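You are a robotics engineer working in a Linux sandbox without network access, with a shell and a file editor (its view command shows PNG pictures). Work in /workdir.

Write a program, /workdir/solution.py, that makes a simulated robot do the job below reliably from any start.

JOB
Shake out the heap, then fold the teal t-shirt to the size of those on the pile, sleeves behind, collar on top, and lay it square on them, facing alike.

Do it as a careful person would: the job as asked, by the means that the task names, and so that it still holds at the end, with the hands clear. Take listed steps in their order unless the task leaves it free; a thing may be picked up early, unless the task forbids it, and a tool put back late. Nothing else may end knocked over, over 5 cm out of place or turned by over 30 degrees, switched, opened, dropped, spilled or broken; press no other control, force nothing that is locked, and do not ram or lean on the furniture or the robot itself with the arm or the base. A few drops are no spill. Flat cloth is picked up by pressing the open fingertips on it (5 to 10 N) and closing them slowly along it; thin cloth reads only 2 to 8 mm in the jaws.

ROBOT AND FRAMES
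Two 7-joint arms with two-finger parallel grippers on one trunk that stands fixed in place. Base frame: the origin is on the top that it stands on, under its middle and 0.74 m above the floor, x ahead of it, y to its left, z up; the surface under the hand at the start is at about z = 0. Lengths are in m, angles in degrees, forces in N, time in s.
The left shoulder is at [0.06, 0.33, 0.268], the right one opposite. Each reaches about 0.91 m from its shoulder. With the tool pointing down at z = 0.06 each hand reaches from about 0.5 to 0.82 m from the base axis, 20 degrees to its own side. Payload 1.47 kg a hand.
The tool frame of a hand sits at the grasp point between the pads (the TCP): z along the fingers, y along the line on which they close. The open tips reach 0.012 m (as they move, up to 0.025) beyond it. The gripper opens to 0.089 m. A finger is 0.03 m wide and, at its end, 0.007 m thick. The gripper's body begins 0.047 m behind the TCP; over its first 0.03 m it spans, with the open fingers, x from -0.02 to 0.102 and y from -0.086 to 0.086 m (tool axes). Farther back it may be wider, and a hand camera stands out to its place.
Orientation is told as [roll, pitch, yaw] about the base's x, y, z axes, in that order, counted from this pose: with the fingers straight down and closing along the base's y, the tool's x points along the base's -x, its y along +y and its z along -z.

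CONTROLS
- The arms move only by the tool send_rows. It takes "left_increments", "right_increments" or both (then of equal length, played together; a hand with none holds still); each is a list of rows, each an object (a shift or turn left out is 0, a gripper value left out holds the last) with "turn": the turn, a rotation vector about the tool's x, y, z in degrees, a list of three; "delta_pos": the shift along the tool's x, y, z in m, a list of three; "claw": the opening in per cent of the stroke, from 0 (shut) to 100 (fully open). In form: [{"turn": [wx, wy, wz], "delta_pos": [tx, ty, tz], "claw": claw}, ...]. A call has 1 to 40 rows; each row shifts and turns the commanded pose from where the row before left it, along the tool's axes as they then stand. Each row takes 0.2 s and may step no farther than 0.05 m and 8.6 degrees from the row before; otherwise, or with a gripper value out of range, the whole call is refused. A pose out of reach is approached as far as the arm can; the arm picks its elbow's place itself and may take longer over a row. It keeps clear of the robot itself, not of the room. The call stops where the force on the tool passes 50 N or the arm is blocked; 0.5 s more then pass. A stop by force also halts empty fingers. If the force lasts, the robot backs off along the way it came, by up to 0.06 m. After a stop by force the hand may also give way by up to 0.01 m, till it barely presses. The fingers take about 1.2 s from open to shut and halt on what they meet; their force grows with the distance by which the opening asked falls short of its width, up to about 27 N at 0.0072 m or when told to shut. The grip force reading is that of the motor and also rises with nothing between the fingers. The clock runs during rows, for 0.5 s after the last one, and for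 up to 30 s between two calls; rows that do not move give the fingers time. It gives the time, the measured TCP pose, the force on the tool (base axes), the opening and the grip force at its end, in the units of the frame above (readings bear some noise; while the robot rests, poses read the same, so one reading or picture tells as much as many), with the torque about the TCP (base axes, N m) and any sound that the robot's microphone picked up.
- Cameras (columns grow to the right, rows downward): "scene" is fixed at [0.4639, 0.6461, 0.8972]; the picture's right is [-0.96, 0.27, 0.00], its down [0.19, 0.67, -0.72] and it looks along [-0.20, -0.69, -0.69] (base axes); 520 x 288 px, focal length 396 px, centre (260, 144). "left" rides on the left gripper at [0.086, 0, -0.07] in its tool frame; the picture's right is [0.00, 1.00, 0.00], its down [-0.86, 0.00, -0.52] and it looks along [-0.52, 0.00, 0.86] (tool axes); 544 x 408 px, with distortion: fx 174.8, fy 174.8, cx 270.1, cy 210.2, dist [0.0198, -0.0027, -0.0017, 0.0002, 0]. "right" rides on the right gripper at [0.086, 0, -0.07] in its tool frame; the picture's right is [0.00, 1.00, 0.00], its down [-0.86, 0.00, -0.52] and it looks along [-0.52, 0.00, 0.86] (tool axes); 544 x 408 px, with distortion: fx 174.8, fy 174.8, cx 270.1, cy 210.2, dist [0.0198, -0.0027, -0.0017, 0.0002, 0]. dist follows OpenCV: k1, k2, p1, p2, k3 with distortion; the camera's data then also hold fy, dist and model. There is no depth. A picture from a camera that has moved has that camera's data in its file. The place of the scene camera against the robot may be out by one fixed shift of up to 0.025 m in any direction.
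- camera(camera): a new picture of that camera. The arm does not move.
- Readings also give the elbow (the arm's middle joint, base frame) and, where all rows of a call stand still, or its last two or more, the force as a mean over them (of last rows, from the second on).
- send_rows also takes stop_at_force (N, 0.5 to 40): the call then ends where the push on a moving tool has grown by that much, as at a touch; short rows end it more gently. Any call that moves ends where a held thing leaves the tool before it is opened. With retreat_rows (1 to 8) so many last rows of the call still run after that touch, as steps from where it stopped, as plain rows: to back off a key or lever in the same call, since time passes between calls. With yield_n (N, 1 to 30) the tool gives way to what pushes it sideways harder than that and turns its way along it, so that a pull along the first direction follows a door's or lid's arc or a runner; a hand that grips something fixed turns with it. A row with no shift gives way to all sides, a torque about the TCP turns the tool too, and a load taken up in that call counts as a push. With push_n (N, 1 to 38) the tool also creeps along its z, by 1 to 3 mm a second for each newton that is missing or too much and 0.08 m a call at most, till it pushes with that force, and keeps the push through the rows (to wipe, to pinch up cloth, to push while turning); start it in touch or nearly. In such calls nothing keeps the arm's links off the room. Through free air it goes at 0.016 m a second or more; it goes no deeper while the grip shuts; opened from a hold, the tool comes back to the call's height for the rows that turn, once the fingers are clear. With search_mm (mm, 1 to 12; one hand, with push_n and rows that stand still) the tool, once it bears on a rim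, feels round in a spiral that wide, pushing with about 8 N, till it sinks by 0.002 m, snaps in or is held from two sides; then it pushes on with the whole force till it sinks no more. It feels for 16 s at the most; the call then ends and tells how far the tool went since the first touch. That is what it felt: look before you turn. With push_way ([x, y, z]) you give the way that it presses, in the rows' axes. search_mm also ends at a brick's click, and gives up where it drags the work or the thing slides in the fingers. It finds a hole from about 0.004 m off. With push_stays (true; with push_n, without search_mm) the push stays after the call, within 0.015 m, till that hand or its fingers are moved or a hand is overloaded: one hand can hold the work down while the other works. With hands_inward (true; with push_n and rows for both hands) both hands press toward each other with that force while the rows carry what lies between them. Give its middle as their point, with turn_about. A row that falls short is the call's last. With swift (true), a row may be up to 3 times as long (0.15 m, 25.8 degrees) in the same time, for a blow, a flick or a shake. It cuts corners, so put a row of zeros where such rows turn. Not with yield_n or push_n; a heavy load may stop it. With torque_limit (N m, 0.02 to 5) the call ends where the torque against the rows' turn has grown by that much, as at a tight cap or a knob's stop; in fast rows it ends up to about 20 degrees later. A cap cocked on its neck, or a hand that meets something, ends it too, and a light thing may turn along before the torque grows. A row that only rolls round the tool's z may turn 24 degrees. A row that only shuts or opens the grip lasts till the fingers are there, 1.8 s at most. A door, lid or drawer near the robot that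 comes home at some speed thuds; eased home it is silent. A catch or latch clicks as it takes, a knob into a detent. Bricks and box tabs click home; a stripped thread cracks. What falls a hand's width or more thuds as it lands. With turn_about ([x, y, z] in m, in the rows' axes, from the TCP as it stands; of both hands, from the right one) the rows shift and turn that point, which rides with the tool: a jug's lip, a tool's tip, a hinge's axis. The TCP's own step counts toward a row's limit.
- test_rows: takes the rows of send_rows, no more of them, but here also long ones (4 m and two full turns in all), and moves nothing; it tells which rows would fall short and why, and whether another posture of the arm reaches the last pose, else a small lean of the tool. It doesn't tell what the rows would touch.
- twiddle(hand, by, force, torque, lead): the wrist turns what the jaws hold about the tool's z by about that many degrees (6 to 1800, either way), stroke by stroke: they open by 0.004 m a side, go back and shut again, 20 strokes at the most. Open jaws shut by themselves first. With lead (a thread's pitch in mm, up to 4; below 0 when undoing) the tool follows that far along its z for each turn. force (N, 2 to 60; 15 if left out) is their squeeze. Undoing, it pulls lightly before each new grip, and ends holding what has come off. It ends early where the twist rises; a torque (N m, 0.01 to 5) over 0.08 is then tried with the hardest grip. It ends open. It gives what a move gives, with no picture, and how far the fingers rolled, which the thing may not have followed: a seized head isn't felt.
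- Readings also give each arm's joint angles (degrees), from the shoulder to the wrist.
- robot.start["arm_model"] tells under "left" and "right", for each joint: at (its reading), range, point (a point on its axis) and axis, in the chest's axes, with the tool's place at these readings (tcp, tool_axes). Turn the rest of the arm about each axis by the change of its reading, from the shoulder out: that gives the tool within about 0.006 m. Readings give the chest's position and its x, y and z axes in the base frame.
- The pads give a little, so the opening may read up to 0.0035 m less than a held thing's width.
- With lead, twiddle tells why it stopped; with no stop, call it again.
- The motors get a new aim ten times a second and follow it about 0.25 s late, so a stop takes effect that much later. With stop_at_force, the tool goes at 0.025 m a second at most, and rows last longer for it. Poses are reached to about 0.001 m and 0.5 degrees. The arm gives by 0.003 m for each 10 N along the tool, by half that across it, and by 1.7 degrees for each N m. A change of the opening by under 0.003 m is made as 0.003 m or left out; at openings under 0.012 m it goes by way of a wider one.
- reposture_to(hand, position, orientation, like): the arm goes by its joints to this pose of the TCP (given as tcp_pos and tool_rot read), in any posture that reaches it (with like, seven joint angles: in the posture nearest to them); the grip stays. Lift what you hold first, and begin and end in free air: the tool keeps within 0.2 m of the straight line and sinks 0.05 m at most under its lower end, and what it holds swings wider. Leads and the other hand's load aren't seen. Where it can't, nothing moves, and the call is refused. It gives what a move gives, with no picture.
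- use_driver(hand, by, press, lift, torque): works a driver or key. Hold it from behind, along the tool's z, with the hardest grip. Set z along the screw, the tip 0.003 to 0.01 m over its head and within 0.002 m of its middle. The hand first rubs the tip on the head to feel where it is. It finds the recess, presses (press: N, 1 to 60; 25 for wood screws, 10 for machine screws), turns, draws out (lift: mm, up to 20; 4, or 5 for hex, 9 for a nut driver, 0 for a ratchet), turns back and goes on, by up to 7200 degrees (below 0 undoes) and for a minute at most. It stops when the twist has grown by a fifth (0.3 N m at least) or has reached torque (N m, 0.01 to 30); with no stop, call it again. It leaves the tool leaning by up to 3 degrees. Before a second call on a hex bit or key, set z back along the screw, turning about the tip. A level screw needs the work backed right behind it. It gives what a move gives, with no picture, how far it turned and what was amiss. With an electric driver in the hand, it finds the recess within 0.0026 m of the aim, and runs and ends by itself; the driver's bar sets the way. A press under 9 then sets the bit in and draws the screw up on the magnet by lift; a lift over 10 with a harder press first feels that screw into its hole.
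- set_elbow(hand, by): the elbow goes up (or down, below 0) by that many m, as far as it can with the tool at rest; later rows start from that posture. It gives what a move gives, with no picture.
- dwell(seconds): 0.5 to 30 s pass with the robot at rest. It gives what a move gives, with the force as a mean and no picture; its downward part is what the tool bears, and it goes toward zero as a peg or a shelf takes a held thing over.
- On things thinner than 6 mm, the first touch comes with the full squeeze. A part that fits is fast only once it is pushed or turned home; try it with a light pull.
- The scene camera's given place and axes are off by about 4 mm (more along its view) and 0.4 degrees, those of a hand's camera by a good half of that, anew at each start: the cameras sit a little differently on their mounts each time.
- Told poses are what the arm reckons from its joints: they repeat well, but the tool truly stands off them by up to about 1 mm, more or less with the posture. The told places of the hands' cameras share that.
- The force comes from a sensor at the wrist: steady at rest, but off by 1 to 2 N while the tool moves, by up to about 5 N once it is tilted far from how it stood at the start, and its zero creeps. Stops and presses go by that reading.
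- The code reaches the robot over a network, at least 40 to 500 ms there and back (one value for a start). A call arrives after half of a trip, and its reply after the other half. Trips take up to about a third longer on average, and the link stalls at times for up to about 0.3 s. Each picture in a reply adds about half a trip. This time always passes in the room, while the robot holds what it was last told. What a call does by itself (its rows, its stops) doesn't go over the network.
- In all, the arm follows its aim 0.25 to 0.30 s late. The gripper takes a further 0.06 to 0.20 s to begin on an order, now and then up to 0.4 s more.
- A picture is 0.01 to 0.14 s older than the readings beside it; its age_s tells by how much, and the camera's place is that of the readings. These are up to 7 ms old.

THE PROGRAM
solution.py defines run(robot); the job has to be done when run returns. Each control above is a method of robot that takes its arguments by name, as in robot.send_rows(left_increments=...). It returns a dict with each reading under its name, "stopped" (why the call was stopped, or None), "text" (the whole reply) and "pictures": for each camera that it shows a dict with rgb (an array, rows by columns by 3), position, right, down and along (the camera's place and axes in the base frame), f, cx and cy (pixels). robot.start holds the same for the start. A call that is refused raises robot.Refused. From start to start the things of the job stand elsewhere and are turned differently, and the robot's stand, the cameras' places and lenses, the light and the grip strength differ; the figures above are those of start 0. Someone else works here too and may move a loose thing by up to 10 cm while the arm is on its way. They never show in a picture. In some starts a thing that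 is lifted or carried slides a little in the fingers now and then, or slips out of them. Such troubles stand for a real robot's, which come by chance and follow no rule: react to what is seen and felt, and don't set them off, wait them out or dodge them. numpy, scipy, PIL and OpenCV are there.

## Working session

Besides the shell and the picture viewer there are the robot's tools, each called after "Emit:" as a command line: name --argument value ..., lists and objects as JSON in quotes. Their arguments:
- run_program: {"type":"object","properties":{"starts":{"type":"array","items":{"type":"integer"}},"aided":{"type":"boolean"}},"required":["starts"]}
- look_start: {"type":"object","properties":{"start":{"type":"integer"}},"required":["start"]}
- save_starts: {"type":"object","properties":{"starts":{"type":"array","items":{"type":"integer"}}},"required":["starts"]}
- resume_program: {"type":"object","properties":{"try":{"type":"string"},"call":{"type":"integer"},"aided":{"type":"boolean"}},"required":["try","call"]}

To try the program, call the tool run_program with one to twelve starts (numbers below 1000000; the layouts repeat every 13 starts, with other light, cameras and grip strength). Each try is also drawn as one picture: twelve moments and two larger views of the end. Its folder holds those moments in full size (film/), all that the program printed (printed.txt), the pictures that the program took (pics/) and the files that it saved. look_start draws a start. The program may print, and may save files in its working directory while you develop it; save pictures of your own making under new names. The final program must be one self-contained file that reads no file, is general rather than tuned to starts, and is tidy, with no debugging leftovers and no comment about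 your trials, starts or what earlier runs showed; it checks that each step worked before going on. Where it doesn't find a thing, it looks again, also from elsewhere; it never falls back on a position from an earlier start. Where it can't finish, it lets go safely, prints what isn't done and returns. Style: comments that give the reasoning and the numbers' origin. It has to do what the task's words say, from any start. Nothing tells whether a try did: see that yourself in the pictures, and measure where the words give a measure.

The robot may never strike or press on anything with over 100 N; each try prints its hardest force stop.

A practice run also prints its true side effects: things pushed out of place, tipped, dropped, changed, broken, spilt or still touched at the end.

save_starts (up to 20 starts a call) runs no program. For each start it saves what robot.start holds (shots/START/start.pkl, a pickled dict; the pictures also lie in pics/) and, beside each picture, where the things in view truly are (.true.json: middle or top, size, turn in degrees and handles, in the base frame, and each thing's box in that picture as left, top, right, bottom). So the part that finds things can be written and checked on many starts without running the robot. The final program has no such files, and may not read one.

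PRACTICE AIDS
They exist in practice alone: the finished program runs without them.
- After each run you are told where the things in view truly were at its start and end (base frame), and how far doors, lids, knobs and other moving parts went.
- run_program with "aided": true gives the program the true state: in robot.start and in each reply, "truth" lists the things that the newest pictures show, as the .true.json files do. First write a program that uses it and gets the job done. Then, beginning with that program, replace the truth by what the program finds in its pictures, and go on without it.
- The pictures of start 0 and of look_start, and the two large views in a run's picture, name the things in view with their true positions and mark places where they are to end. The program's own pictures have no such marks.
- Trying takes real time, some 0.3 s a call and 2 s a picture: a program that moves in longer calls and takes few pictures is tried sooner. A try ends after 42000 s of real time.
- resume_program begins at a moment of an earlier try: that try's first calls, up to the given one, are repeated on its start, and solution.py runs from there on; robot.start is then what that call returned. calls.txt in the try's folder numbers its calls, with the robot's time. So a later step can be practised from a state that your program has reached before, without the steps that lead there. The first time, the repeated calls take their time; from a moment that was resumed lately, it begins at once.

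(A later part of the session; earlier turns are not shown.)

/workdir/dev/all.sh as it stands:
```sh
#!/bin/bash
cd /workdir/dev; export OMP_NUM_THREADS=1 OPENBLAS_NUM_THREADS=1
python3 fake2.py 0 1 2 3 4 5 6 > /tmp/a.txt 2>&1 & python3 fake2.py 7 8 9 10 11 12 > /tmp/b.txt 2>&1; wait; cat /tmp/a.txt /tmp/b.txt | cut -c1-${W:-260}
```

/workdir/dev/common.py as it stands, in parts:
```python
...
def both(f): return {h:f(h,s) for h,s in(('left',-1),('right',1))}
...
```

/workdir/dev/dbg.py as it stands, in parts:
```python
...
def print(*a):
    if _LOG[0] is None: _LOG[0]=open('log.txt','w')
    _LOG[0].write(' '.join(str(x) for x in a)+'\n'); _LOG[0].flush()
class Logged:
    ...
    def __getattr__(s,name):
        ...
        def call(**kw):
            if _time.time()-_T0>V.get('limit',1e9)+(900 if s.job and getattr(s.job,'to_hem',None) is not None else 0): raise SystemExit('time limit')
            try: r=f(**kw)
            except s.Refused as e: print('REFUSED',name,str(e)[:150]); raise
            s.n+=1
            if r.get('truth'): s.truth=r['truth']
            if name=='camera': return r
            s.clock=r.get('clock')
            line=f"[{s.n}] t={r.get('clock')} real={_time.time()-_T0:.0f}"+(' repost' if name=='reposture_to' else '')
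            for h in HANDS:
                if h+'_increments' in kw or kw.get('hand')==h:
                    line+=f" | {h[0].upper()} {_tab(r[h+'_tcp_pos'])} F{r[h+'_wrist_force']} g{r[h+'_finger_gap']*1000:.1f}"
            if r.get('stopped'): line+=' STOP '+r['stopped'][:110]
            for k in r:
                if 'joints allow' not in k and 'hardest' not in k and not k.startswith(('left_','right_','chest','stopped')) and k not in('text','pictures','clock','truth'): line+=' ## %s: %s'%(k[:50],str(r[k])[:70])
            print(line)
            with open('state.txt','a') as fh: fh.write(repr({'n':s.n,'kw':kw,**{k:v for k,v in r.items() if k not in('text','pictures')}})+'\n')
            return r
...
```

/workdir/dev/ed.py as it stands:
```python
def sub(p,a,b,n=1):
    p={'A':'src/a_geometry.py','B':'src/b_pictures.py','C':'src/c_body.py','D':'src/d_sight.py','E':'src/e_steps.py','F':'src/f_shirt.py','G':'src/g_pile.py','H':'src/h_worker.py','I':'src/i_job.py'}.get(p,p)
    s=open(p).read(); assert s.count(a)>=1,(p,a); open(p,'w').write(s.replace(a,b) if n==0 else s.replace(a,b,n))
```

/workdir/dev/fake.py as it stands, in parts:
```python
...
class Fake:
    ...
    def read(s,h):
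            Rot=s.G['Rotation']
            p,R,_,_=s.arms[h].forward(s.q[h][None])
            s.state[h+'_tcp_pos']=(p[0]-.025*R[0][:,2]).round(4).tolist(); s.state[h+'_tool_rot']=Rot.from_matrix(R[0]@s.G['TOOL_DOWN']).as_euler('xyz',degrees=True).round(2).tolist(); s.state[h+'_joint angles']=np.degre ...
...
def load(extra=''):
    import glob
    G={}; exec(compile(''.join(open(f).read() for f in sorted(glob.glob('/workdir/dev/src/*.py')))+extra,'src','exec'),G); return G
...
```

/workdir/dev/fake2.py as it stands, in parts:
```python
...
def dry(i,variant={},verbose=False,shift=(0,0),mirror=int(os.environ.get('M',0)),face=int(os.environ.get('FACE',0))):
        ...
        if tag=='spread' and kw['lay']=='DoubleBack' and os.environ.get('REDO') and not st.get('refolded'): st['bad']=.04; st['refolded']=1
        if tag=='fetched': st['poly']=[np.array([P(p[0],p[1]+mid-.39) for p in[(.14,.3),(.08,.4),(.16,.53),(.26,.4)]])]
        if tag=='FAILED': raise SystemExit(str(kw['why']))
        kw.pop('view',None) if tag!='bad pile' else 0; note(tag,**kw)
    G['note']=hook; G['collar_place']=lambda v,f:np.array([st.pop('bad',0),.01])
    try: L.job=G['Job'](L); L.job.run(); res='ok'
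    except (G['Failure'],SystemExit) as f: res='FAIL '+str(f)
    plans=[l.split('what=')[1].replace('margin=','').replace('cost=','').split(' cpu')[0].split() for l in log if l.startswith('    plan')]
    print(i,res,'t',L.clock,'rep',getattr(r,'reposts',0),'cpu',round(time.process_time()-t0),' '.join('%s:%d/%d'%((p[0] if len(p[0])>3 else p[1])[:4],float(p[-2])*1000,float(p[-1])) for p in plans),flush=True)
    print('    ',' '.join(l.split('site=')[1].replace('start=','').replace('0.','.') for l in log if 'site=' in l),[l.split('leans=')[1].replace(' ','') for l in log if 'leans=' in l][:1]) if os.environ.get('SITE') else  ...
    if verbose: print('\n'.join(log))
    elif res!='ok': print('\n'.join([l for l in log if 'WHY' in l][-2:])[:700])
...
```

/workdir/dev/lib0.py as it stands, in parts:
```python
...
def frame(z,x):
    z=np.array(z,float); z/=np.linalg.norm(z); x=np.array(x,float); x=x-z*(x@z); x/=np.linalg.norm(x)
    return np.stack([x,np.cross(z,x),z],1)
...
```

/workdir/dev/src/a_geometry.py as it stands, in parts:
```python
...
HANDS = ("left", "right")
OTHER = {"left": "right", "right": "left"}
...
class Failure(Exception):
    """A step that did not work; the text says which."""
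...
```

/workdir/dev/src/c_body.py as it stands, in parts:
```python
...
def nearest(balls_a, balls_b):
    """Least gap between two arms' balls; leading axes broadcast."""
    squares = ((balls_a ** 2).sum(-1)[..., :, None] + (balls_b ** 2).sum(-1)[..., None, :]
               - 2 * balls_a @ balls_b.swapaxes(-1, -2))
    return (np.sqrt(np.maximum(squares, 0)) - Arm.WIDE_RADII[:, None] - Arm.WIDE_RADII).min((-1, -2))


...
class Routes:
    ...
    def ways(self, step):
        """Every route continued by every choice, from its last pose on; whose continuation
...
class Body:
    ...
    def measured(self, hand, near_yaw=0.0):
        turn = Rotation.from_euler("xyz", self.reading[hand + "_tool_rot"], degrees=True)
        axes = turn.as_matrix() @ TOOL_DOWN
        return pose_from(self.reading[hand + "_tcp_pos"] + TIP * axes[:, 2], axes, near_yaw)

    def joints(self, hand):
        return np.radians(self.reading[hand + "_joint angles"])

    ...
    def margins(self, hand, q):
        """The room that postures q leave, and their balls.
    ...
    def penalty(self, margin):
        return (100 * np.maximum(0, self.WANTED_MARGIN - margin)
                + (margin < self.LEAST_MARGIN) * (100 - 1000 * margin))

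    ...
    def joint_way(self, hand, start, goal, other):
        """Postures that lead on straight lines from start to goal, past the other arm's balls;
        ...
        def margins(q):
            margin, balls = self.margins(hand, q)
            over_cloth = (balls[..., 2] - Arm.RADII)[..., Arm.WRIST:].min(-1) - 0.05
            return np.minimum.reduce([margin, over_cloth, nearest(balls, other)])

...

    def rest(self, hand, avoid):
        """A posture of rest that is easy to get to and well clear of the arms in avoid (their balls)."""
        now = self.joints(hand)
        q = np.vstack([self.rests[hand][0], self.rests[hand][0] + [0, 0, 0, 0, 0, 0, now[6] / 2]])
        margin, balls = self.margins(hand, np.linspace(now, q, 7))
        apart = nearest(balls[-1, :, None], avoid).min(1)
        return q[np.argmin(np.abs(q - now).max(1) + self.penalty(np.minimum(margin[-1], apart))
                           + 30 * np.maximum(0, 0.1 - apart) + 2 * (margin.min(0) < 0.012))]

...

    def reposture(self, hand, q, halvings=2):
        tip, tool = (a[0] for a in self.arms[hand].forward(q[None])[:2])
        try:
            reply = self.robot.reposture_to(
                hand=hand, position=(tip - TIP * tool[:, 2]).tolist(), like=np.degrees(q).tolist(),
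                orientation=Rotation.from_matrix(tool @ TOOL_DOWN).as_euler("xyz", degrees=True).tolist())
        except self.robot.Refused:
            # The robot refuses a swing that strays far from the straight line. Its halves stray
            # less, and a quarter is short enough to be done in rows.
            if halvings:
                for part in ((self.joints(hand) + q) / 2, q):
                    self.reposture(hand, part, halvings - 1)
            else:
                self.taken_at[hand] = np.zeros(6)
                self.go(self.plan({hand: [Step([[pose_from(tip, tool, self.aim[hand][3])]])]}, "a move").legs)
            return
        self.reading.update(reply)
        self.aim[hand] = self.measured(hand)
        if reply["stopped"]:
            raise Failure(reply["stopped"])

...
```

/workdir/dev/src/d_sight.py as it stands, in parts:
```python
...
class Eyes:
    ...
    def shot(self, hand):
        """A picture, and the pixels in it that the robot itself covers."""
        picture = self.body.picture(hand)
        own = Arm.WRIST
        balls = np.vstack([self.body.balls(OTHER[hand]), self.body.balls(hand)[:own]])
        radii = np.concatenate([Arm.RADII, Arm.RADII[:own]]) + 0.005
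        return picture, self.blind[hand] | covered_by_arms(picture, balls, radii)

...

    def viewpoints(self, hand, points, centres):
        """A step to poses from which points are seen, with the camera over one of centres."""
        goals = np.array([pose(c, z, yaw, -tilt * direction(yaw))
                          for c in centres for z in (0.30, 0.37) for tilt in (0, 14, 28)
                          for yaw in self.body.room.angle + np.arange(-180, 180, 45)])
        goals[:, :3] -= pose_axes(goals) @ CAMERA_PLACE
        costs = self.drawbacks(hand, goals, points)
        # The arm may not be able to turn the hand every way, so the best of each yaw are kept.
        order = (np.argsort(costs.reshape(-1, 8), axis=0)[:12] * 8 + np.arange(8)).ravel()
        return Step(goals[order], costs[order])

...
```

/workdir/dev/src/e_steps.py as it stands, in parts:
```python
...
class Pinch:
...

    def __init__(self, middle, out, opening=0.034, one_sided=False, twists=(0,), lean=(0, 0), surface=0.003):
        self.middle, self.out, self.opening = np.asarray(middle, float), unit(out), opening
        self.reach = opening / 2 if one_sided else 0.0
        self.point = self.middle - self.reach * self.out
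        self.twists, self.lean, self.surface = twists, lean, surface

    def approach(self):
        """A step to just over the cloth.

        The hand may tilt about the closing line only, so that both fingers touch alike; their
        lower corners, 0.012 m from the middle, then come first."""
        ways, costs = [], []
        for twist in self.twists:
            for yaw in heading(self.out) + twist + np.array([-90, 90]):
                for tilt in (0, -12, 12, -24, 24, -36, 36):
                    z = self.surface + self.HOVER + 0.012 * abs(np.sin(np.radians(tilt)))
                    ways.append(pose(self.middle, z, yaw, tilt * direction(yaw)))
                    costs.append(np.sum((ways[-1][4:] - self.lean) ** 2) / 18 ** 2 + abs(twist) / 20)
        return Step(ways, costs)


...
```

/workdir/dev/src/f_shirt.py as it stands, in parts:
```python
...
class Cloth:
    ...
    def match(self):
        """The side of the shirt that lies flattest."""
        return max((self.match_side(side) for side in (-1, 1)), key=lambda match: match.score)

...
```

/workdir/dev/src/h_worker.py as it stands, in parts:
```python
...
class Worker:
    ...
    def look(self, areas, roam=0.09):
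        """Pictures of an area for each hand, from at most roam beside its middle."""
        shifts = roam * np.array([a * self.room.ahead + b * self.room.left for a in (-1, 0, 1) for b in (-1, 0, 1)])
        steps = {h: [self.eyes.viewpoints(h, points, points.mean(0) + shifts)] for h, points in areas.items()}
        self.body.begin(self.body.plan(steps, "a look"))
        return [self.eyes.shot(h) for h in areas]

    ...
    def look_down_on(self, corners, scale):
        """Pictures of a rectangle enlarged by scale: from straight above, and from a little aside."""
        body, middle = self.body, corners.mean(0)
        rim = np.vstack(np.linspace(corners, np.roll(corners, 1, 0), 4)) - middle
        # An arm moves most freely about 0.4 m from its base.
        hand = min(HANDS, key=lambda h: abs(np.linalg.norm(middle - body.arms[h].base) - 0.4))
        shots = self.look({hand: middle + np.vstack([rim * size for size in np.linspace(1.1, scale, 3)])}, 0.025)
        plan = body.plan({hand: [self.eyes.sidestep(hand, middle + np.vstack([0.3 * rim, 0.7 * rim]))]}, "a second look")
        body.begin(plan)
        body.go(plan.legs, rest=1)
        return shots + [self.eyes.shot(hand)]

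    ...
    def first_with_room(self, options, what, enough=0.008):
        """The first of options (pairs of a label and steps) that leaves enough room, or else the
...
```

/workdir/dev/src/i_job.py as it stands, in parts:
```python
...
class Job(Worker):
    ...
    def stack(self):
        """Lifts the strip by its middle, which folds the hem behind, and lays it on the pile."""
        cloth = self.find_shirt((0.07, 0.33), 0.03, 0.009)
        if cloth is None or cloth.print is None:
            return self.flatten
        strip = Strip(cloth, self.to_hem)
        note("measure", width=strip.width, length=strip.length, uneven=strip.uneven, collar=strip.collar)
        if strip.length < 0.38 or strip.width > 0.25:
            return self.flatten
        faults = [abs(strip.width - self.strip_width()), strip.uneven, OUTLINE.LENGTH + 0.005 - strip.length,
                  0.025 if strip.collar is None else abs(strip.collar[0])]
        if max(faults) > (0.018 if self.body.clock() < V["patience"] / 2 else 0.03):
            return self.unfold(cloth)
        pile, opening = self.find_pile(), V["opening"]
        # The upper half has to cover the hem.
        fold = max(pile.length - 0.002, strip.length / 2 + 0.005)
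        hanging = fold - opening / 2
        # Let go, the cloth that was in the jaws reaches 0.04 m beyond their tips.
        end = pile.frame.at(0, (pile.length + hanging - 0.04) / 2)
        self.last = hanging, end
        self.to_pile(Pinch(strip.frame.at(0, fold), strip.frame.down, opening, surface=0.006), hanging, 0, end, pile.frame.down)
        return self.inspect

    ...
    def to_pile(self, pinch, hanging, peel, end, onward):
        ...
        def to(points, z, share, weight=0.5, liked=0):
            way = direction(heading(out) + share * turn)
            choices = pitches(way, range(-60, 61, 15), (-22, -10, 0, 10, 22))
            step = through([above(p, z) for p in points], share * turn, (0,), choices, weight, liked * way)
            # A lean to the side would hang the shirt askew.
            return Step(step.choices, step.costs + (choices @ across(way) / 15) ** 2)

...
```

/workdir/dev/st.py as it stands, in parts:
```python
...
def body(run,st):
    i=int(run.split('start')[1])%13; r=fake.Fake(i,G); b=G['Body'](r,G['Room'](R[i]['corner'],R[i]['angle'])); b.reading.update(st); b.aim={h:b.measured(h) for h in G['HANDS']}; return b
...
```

```bash
cd /workdir/dev; cat > t23.py <<'E'
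import fake,pickle,glob,re,numpy as np,sys
G=fake.load()
for run in sorted(glob.glob('/workdir/runs/%s*'%sys.argv[1])):
    L=open(run+'/log.txt').read().split('\n'); S={}
    for l in open(run+'/state.txt'):
        d=eval(l,{'array':np.array,'np':np}); S[d['n']]=d
    for i,l in enumerate(L):
        if l.strip().startswith('pile pile'): yaw=float(l.split('yaw')[1]); down=-G['direction'](yaw+90)
        if l.strip().startswith(('on pile','over pile')):
            d=S[int(re.match(r'\[(\d+)',L[i-1])[1])]; h='right' if 'right_increments' in d['kw'] else 'left'
            z=(G['Rotation'].from_euler('xyz',d[h+'_tool_rot'],degrees=True).as_matrix()@G['TOOL_DOWN'])[:,2]; print(run[14:],l[:14],h,np.degrees(np.arcsin([z[:2]@down,z[:2]@G['across'](down)])).round())
E
python3 t23.py 011; VERB=1 python3 fake2.py 5 | cut -c1-260 | head -50
```

```text
011_start3     over pile  right [-12. -14.]
011_start3     on pile  | right [ -2. -30.]
011_start4     over pile  right [29. 12.]
011_start4     on pile  | right [59. -6.]
011_start7     over pile  right [-15.   0.]
011_start7     on pile  | right [30. -0.]
011_start9     over pile  right [  0. -12.]
011_start9     on pile  | right [ -0. -22.]
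5 FAIL the arms are in each other's way t 21.6 rep 15 cpu 5 
[1] t=0.8 real=0 | L (0.216 0.296 0.275) F[0.0, 0.0, 0.0] g40.0 | R (0.201 0.713 0.321) F[0.0, 0.0, 0.0] g40.0 ## arm_model: {'left': {'at': [-59.35, -33.11, 35.43, 133.32, 19.1, 75.47, 146.46], 
[2] t=2.2 real=1 repost | L (0.258 0.235 0.281) F[0.0, 0.0, 0.0] g40.0 ## arm_model: {'left': {'at': [-59.35, -33.11, 35.43, 133.32, 19.1, 75.47, 146.46], 
[3] t=3.3 real=1 repost | R (0.187 0.752 0.266) F[0.0, 0.0, 0.0] g40.0 ## arm_model: {'left': {'at': [-59.35, -33.11, 35.43, 133.32, 19.1, 75.47, 146.46], 
[4] t=4.3 real=1 repost | R (0.213 0.818 0.287) F[0.0, 0.0, 0.0] g40.0 ## arm_model: {'left': {'at': [-59.35, -33.11, 35.43, 133.32, 19.1, 75.47, 146.46], 
[5] t=5.6 real=1 repost | R (0.258 0.850 0.281) F[0.0, 0.0, 0.0] g40.0 ## arm_model: {'left': {'at': [-59.35, -33.11, 35.43, 133.32, 19.1, 75.47, 146.46], 
  WHY -0.022 
    no pile why=the arms have no room for a look
[8] t=6.5 real=1 repost | L (0.189 0.325 0.300) F[0.0, 0.0, 0.0] g40.0 ## arm_model: {'left': {'at': [-59.35, -33.11, 35.43, 133.32, 19.1, 75.47, 146.46], 
[9] t=7.5 real=1 repost | R (0.189 0.850 0.300) F[0.0, 0.0, 0.0] g40.0 ## arm_model: {'left': {'at': [-59.35, -33.11, 35.43, 133.32, 19.1, 75.47, 146.46], 
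  WHY -0.026 
    no pile why=the arms have no room for a look
[12] t=8.5 real=1 repost | L (0.292 0.235 0.198) F[0.0, 0.0, 0.0] g40.0 ## arm_model: {'left': {'at': [-59.35, -33.11, 35.43, 133.32, 19.1, 75.47, 146.46], 
[13] t=9.6 real=1 repost | R (0.292 0.850 0.268) F[0.0, 0.0, 0.0] g40.0 ## arm_model: {'left': {'at': [-59.35, -33.11, 35.43, 133.32, 19.1, 75.47, 146.46], 
  WHY noway left [-21.  -8.   0. 131. -15.  82. 152.] [ 43. -42.  40. 139.  23.  63.  12.] [37. 58. 54. 61. 61. 75. 69. 78. 44.] [128. 141. 156. 170. 184. 195. 204. 209. 211.] [ 21.  20.  21.  24.  12. -30. -79. -62.   3.]
  WHY noway left [-90. -40.   0. 158.   0.  62.  76.] [ 43. -42.  40. 139.  23.  63.  12.] [38. 43. 47. 52. 57. 61. 66. 71. 44.] [117. 135. 151. 166. 180. 191. 201. 207. 211.] [ 26.  17.  14.  21.  21.  21. -48. -73.   3.]
  WHY noway left [-21.  -8.   0. 131. -15.  82. 152.] [ 43. -42.  40. 139.  23.  63.  12.] [37. 58. 54. 61. 61. 75. 69. 78. 44.] [128. 141. 156. 170. 184. 195. 204. 209. 211.] [ 21.  20.  21.  24.  12. -30. -79. -62.   3.]
[16] t=11.5 real=3 repost | L (0.276 0.590 0.208) F[0.0, 0.0, 0.0] g40.0 ## arm_model: {'left': {'at': [-59.35, -33.11, 35.43, 133.32, 19.1, 75.47, 146.46], 
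[17] t=13.5 real=3 repost | L (0.414 0.735 0.220) F[0.0, 0.0, 0.0] g40.0 ## arm_model: {'left': {'at': [-59.35, -33.11, 35.43, 133.32, 19.1, 75.47, 146.46], 
[18] t=14.5 real=3 repost | L (0.436 0.812 0.281) F[0.0, 0.0, 0.0] g40.0 ## arm_model: {'left': {'at': [-59.35, -33.11, 35.43, 133.32, 19.1, 75.47, 146.46], 
[19] t=16.2 real=3 repost | R (0.194 0.779 0.224) F[0.0, 0.0, 0.0] g40.0 ## arm_model: {'left': {'at': [-59.35, -33.11, 35.43, 133.32, 19.1, 75.47, 146.46], 
[20] t=17.5 real=3 repost | R (0.269 0.700 0.226) F[0.0, 0.0, 0.0] g40.0 ## arm_model: {'left': {'at': [-59.35, -33.11, 35.43, 133.32, 19.1, 75.47, 146.46], 
[21] t=18.7 real=3 repost | R (0.361 0.637 0.210) F[0.0, 0.0, 0.0] g40.0 ## arm_model: {'left': {'at': [-59.35, -33.11, 35.43, 133.32, 19.1, 75.47, 146.46], 
[23] t=20.2 real=3 repost | R (0.361 0.637 0.210) F[0.0, 0.0, 0.0] g40.0 ## arm_model: {'left': {'at': [-59.35, -33.11, 35.43, 133.32, 19.1, 75.47, 146.46], 
[24] t=21.6 real=3 | L (0.457 0.714 0.281) F[0.0, 0.0, 0.0] g40.0 ## arm_model: {'left': {'at': [-59.35, -33.11, 35.43, 133.32, 19.1, 75.47, 146.46], 
    pile pile=mid [ 0.182 -0.108] w0.189 l0.225 top0.050 yaw-101.2
  WHY noway left [ 52. -64.  28. 152.  23.  75.   8.] [ -4. -36.   0. 137.  -0.  79.  74.] [48. 54. 58. 61. 39. 35. 34. 36. 40.] [211. 220. 227. 232. 235. 237. 236. 234. 230.] [  5. -34. -60. -69. -46.   3.  24.  17.  12.]
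  WHY noway left [ 52. -64.  28. 152.  23.  75.   8.] [ -4. -36.   0. 137.  -0.  79.  74.] [48. 54. 58. 61. 39. 35. 34. 36. 40.] [211. 220. 227. 232. 235. 237. 236. 234. 230.] [ 58.  25. -20. -62. -72. -53. -19.  26.  60.]
  WHY noway left [ 52. -64.  28. 152.  23.  75.   8.] [  0. -20.   0. 145.   0.  55.   0.] [48. 52. 54. 55. 57. 59. 61. 62. 64.] [211. 210. 206. 198. 187. 173. 155. 134. 111.] [  5. -39. -63. -59. -24.  16.  27.  21.  15.]
  WHY noway left [ 52. -64.  28. 152.  23.  75.   8.] [ -4. -36.   0. 137.  -0.  79.  74.] [48. 54. 58. 61. 39. 35. 34. 36. 40.] [211. 220. 227. 232. 235. 237. 236. 234. 230.] [  5. -34. -60. -69. -43.   6.  43.  36.  30.]
```

```bash
cd /workdir/dev; python3 - <<'E'
from ed import sub
sub('H','''        # An arm moves most freely about 0.4 m from its base.
        hand = min(HANDS, key=lambda h: abs(np.linalg.norm(middle - body.arms[h].base) - 0.4))
        shots = self.look({hand: middle + np.vstack([rim * size for size in np.linspace(1.1, scale, 3)])}, 0.025)
''','''        points = middle + np.vstack([rim * size for size in np.linspace(1.1, scale, 3)])
        hands = sorted(HANDS, key=lambda h: np.linalg.norm(middle - body.arms[h].base))
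        hand, plan = self.first_with_room(((h, {h: [self.eyes.viewpoints(h, points, roam)]})
                                           for roam in (0.025, 0.05) for h in hands), "a look at the pile")
        body.begin(plan)
        shots = [self.eyes.shot(hand)]
''')
sub('H','''        shifts = roam * np.array([a * self.room.ahead + b * self.room.left for a in (-1, 0, 1) for b in (-1, 0, 1)])
        steps = {h: [self.eyes.viewpoints(h, points, points.mean(0) + shifts)] for h, points in areas.items()}
''','''        steps = {h: [self.eyes.viewpoints(h, points, roam)] for h, points in areas.items()}
''')
sub('D','''    def viewpoints(self, hand, points, centres):
        """A step to poses from which points are seen, with the camera over one of centres."""
''','''    def viewpoints(self, hand, points, roam):
        """A step to poses from which points are seen, from at most roam beside their middle."""
        room = self.body.room
        centres = [points.mean(0) + roam * (a * room.ahead + b * room.left) for a in (-1, 0, 1) for b in (-1, 0, 1)]
''')
sub('D','self.body.room.angle + np.arange(-180, 180, 45)','room.angle + np.arange(-180, 180, 45)')
s=open('src/c_body.py').read(); i=s.index('    def rest(self'); j=s.index('    def reposture')
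open('src/c_body.py','w').write(s[:i]+'''    def ranked_rests(self, hand, avoid):
        """Postures of rest, first those that are easy to get to and well clear of the balls in avoid."""
        now = self.joints(hand)
        q = self.rests[hand][0] + [0, 0, 0, 0, 0, 0, now[6] / 2]
        q = np.vstack([q[self.margins(hand, q)[0] > 0.01], self.rests[hand][0]])
        margin, balls = self.margins(hand, np.linspace(now, q, 7))
        apart = nearest(balls[-1, :, None], avoid).min(1)
        on_the_way = np.minimum(margin, nearest(balls, self.balls(OTHER[hand])))[1:].min(0)
        return q[np.argsort(np.abs(q - now).max(1) + self.penalty(np.minimum(margin[-1], apart))
                            + 30 * np.maximum(0, 0.1 - apart) + 2 * (on_the_way < 0.012))]

    def moves_for(self, order):
        """The postures that take the arms through order (pairs of hand and goal), or None."""
        at, moves = {h: self.joints(h) for h in HANDS}, []
        for hand, goal in order:
            if not np.array_equal(goal, at[hand]):
                way = self.joint_way(hand, at[hand], goal, self.arms[OTHER[hand]].balls(at[OTHER[hand]]))
                if way is None:
                    return None
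                at[hand], moves = goal, moves + [(hand, q) for q in way]
        return moves

    def begin(self, plan):
        """Takes the arms to where plan begins, and an idle arm out of its way."""
        goals = {h: plan.starts.get(h, self.joints(h)) for h in HANDS}
        rests = {}
        for hand in sorted(set(HANDS) - self.holding, key=lambda h: (h in plan.legs[0], h)):
            other = OTHER[hand]
            coming = self.arms[other].balls(np.linspace(self.joints(other), goals[other], 8))
            idle = hand not in plan.legs[0]
            rests[hand] = self.ranked_rests(hand, np.concatenate([coming, plan.swept]) if idle else coming)
            if idle and nearest(np.concatenate([coming, plan.swept]), self.balls(hand)).min() < 0.06:
                goals[hand] = rests[hand][0]
        # One arm goes after the other. Where they are in each other's way, one rests in between,
        # and if need be both.
        turns = [[(h, goals[h]), (OTHER[h], goals[OTHER[h]])] for h in HANDS]
        orders = turns + [[(turn[1][0], rests[turn[1][0]][0])] + turn for turn in turns if turn[1][0] in rests]
        chance = np.random.default_rng(0)
        orders += [[(h, chance.choice(rests[h][:10 + k])) for h, _ in turns[k % 2] if h in rests][k % 3 == 0:] + turns[k // 2 % 2]
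                   for k in range(40)]
        found = []
        for k, order in enumerate(orders):
            found += [moves for moves in [self.moves_for(order)] if moves is not None]
            if found and (k >= 3 or len(found[-1]) <= 3):
                break
        else:
            raise Failure("the arms are in each other's way")
        for hand, q in min(found, key=len):
            self.reposture(hand, q)
        for hand in plan.starts:
            self.aim[hand] = self.measured(hand, plan.legs[0][hand][-1, 3])

'''+s[j:])
sub('I','''            # A lean to the side would hang the shirt askew.
''','''            # The stiff fold juts out 0.02 m beyond the fingers before it hangs down.
            step.choices[..., :2] -= 0.02 * np.sin(np.radians(step.choices[..., 4:]))
            # A lean to the side would hang the shirt askew.
''')
sub('I','''reaches 0.04 m beyond their tips.
        end = pile.frame.at(0, (pile.length + hanging - 0.04) / 2)''','''reaches 0.028 m beyond their tips.
        end = pile.frame.at(0, (pile.length + hanging - 0.028) / 2)''')
sub('E','twists=(0,), lean=(0, 0), surface=0.003):','twists=(0,), surface=0.003, easy_tilt=18):')
sub('E','self.twists, self.lean, self.surface = twists, lean, surface','self.twists, self.surface, self.easy_tilt = twists, surface, easy_tilt')
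sub('E','np.sum((ways[-1][4:] - self.lean) ** 2) / 18 ** 2','(tilt / self.easy_tilt) ** 2')
sub('I','strip.frame.down, opening, surface=0.006)','strip.frame.down, opening, surface=0.006, easy_tilt=7)')
sub('dbg.py',"'clock','truth')","'clock','truth','arm_model')")
sub('fake2.py',"(p[0] if len(p[0])>3 else p[1])","(p[0] if len(p[0])>3 else p[1])")
E
time SITE=1 REDO=1 V="patience=2000" W=420 ./all.sh | grep -v '^  *\[' ; grep -h '\[\[' /tmp/a.txt /tmp/b.txt | sed 's/.*\[\[/[[/'
```

```text
0 ok t 451.4 rep 90 cpu 36 look:30/2 lift:26/6 spre:8/18 layi:10/10 spre:6/16 layi:11/10 spre:7/25 layi:7/11 spre:24/25 layi:25/12 spre:12/24 layi:12/9 spre:24/26 layi:26/12 look:30/3 carr:4/20 look:21/4 fetc:7/10 fetc:-368/1130 lift:28/7 spre:7/18 layi:7/10 spre:8/17 layi:6/10 spre:13/25 layi:13/10 spre:24/26 layi:26/12 look:30/3 carr:4/20 look:21/4
1 ok t 471.2 rep 91 cpu 40 look:30/3 lift:30/8 spre:16/8 layi:16/5 spre:16/25 layi:16/8 spre:2/17 spre:15/15 layi:15/7 spre:13/14 layi:13/8 spre:12/14 layi:12/7 spre:14/14 layi:13/8 look:25/3 carr:16/13 carr:20/10 look:25/4 fetc:22/5 lift:30/7 spre:16/10 layi:16/7 spre:16/24 layi:16/8 spre:9/18 layi:14/7 spre:16/18 layi:16/7 spre:14/17 layi:14/7 spre:5/14 layi:9/9 look:25/3 carr:17/13 carr:20/10 look:25/4
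2 ok t 440.6 rep 84 cpu 33 look:30/1 lift:17/11 spre:22/21 layi:22/16 spre:8/20 layi:8/10 spre:26/21 layi:26/8 spre:21/23 layi:22/11 spre:28/21 layi:28/9 spre:21/23 layi:22/11 look:30/2 carr:25/9 look:30/2 fetc:14/8 lift:23/7 spre:22/17 layi:22/11 spre:6/22 layi:6/11 spre:26/22 layi:26/8 spre:28/24 layi:24/11 look:30/2 carr:25/11 look:30/2
3 ok t 508.5 rep 102 cpu 42 look:30/1 lift:16/14 spre:12/22 layi:11/9 spre:8/17 layi:8/10 spre:13/25 layi:13/7 spre:24/27 layi:25/13 spre:12/24 layi:12/9 spre:13/26 layi:13/7 spre:6/25 layi:6/11 spre:24/25 layi:25/13 look:30/2 carr:25/7 look:27/2 fetc:23/7 lift:22/7 spre:9/24 layi:14/9 spre:8/17 layi:8/10 spre:13/25 layi:13/7 spre:24/26 layi:25/13 look:30/2 carr:27/7 look:27/2
4 ok t 447.9 rep 90 cpu 35 look:27/2 lift:9/36 spre:6/21 layi:20/11 spre:7/19 layi:7/12 spre:7/25 layi:7/10 spre:22/27 layi:23/13 spre:8/25 layi:8/9 spre:23/28 layi:23/13 look:27/3 carr:4/24 look:30/4 fetc:23/11 lift:25/7 spre:6/20 layi:7/11 spre:6/20 layi:6/12 spre:12/25 layi:12/10 spre:23/27 layi:23/13 look:27/3 carr:5/23 look:30/4
5 ok t 443.4 rep 94 cpu 60 look:26/1 lift:26/6 spre:3/12 spre:4/11 layi:5/8 spre:4/22 spre:4/23 spre:4/24 spre:2/25 spre:-2/144 spre:4/23 spre:4/25 spre:4/25 layi:6/9 spre:15/14 layi:15/7 spre:17/13 layi:18/7 spre:16/18 layi:16/8 spre:16/13 layi:18/7 look:29/3 look:30/2 carr:-78/207 carr:8/25 look:23/5 fetc:20/10 lift:-69/186 lift:-63/182 lift:26/5 spre:13/11 layi:13/7 spre:4/22 spre:4/23 spre:4/23 spre:4/26 spre:-3/
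6 ok t 446.7 rep 84 cpu 37 look:30/1 lift:15/10 spre:9/24 layi:14/11 spre:6/26 layi:5/10 spre:4/28 spre:14/28 layi:14/7 spre:20/34 layi:23/13 spre:15/26 layi:15/11 spre:16/31 layi:5/16 look:30/1 carr:24/8 look:30/2 fetc:22/4 lift:11/9 spre:5/25 layi:14/10 spre:6/26 layi:5/10 spre:3/28 spre:15/28 layi:15/7 spre:20/33 layi:23/14 look:30/1 carr:24/8 look:30/2
7 ok t 408.2 rep 77 cpu 36 look:30/4 lift:21/12 spre:6/16 layi:6/12 spre:16/19 layi:16/7 spre:16/15 layi:16/7 spre:26/14 layi:25/6 spre:16/13 layi:22/7 spre:25/14 layi:25/6 look:30/3 carr:11/16 carr:19/13 look:23/4 fetc:15/7 lift:28/7 spre:25/18 layi:16/7 spre:8/22 layi:16/8 spre:16/15 layi:16/7 spre:26/14 layi:25/6 look:30/3 carr:10/16 carr:19/13 look:23/4
8 ok t 424.4 rep 80 cpu 38 look:30/1 lift:25/14 spre:11/18 layi:11/11 spre:3/16 spre:9/15 layi:9/8 spre:14/18 layi:14/7 spre:24/21 layi:24/10 spre:15/17 layi:15/7 spre:23/20 layi:24/10 look:30/1 carr:24/12 carr:25/9 look:30/2 fetc:23/5 lift:19/8 spre:9/12 layi:9/8 spre:4/16 spre:9/15 layi:9/8 spre:14/18 layi:14/7 spre:23/20 layi:24/10 look:30/1 carr:25/12 carr:25/9 look:30/2
9 ok t 420.0 rep 80 cpu 34 look:30/1 lift:19/21 spre:19/15 layi:6/7 spre:7/20 layi:7/12 spre:12/24 layi:12/9 spre:24/28 layi:24/13 spre:8/26 layi:8/9 spre:23/27 layi:23/13 look:30/1 carr:18/19 carr:28/9 look:30/1 fetc:23/5 lift:19/9 spre:6/27 layi:6/12 spre:6/21 layi:6/11 spre:11/25 layi:12/9 spre:24/27 layi:24/13 look:30/1 carr:18/19 carr:29/9 look:30/1
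10 ok t 422.8 rep 77 cpu 38 look:25/3 lift:6/23 lift:6/22 lift:14/15 spre:14/19 layi:14/12 spre:6/24 layi:6/9 spre:6/25 layi:14/8 spre:18/25 layi:18/13 spre:8/24 layi:8/10 spre:8/27 layi:22/14 look:30/1 carr:6/17 carr:30/7 look:30/2 fetc:22/3 lift:23/7 spre:10/23 layi:14/9 spre:6/23 layi:6/9 spre:11/26 layi:13/7 spre:7/27 layi:23/14 look:30/1 carr:6/17 carr:30/7 look:30/2
11 ok t 442.6 rep 86 cpu 66 look:30/1 lift:18/12 spre:4/24 spre:4/23 spre:2/33 spre:4/24 spre:4/23 spre:4/30 spre:4/25 spre:4/24 spre:4/25 spre:4/26 spre:4/23 spre:4/27 layi:10/13 spre:2/26 spre:5/28 layi:5/12 spre:10/26 layi:11/11 spre:15/30 layi:15/16 spre:15/25 layi:13/8 spre:16/28 layi:16/16 look:30/2 carr:3/25 look:30/2 fetc:22/9 lift:21/6 spre:4/24 spre:4/23 spre:2/34 spre:4/24 spre:4/23 spre:4/30 spre:4/24 spr
12 ok t 441.0 rep 83 cpu 35 look:30/2 lift:16/15 spre:4/21 spre:6/27 layi:5/18 spre:6/24 layi:6/11 spre:6/25 layi:6/10 spre:11/26 layi:11/14 spre:8/22 layi:8/9 spre:10/27 layi:10/14 look:30/1 carr:28/7 look:30/3 fetc:22/5 lift:19/8 spre:3/27 spre:7/30 layi:11/10 spre:6/24 layi:6/11 spre:6/26 layi:6/10 spre:11/27 layi:11/14 look:30/1 carr:28/7 look:30/3
[[0,0],[-60,0],[-60,0],[15,-22],[0,0],[0,0],[30,0],[15,-10]]']
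[[0,12],[0,12],[-15,12],[-15,12],[-15,12],[-15,12],[0,12],[15,12]]']
[[0,0],[-15,0],[0,0],[15,0],[0,0],[0,0],[15,0],[30,-10]]']
[[0,0],[0,0],[0,0],[0,0],[0,0],[0,0],[15,0],[-30,-10]]']
[[0,-12],[-59,-14],[-59,-14],[15,-12],[0,-12],[0,-12],[15,-12],[15,-22]]']
[[0,12],[0,12],[0,12],[15,12],[29,35],[29,35],[44,35],[59,14]]']
[[0,0],[0,0],[15,0],[0,0],[-15,0],[-15,0],[-15,0],[0,-10]]']
[[0,12],[0,12],[0,12],[15,22],[29,23],[29,23],[44,13],[44,13]]']
[[0,0],[-15,0],[0,0],[0,-10],[-15,0],[-15,0],[0,0],[30,0]]']
[[0,0],[15,0],[0,0],[-15,0],[-15,0],[-15,0],[0,0],[30,0]]']
[[0,0],[0,0],[15,0],[-15,-10],[-15,0],[-15,0],[0,0],[15,0]]']
[[0,12],[59,14],[59,14],[-15,2],[0,12],[0,12],[0,2],[-30,3]]']
[[0,0],[0,0],[15,0],[-30,0],[-15,0],[-15,0],[-15,0],[-15,-10]]']
real	4m47.519s
user	8m44.032s
sys	0m7.017s
```

```bash
cd /workdir/dev && ls && cat var1.py && cat mkh.py && cat build.sh && wc -l src/*.py
```

```text
all.sh
big.py
build.sh
common.py
crop.py
dbg.py
diag.pkl
e1.py
e2.py
e3.py
e4.py
e5.py
e6.py
e7.py
ed.py
fake.py
fake2.py
flap.py
flap2.py
harness.py
lib0.py
m.png
m0.png
m1.png
m2.png
m_left.png
m_right.png
m_scene.png
mkh.py
mont.py
mt.py
o0.png
o1.png
o1.py
odd.py
old
ph.py
piles.pkl
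pin.py
rooms.pkl
sm.py
src
st.py
start9.py
t1.py
t10.py
t11.py
t12.py
t13.py
t14.py
t15.py
t16.py
t17.py
t18.py
t19.py
t2.py
t20.py
t21.py
t22.py
t23.py
t3.py
t4.py
t5.py
t6.py
t7.py
t8.py
t9.py
tf.py
tf2.py
tr.py
var1.py
vcat.py
viz.py
vs.py
why.py

COMMON=dict(photos=True,limit=5000)
_K=('carry','opening','press','over','low','lead','taper','pitch')
VARIANTS={i:dict(zip(_K,v)) for i,v in {
0:('ridge',.06,8,.02,.06,0,.008,30),
1:('fold',.06,8,.02,.03,0,.008,30),
2:('ridge',.085,8,.0,.0,0,.008,45),
3:('side',.06,8,.02,.03,0,.008,30),
4:('ridge',.04,8,.04,.06,0,.008,30),
11:('fold',.06,8,.0,.03,0,.008,45),
6:('ridge',.06,9,.02,.0,0,.008,15),
7:('ridge',.04,8,.02,.03,0,.015,30),
8:('side',.06,8,.04,.06,0,.015,30),
9:('fold',.06,8,.02,.03,0,.015,30),
10:('ridge',.085,8,.02,.06,0,.015,30),
12:('side',.06,8,.01,.0,0,.015,30),
}.items()}
"""mkh.py variants.py -> harness.py (picks the variant by the layout's pile position)"""
import sys,pickle
P=pickle.load(open('/workdir/dev/piles.pkl','rb'))
open('/workdir/dev/harness.py','w').write(open(sys.argv[1]).read()+'''
_PILES=%r
def run(robot):
    L=Logged(robot)
    key=robot.start['left_joint angles']+robot.start['right_joint angles']
    i=min(_PILES,key=lambda k:np.abs(np.subtract(_PILES[k],key)).sum())
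    V.update(COMMON); V.update(VARIANTS.get(i,{})); print('layout',i,V)
    try:
        L.job=Job(L); L.job.run()
    except (Failure,SystemExit) as f:
        print('END',f)
    except Exception:
        import traceback; print('CRASH',traceback.format_exc())
'''%{i:(lambda s:list(s['left_joint angles'])+list(s['right_joint angles']))(pickle.load(open(f'/workdir/shots/{i}/start.pkl','rb'))) for i in range(13)})
#!/bin/bash
# build.sh exp.py : sources + debug + experiment -> solution.py
cd /workdir/dev; cat src/*.py dbg.py "$@" > ../solution.py
  258 src/a_geometry.py
   92 src/b_pictures.py
  426 src/c_body.py
  135 src/d_sight.py
   91 src/e_steps.py
  209 src/f_shirt.py
   79 src/g_pile.py
  186 src/h_worker.py
  342 src/i_job.py
 1818 total
```

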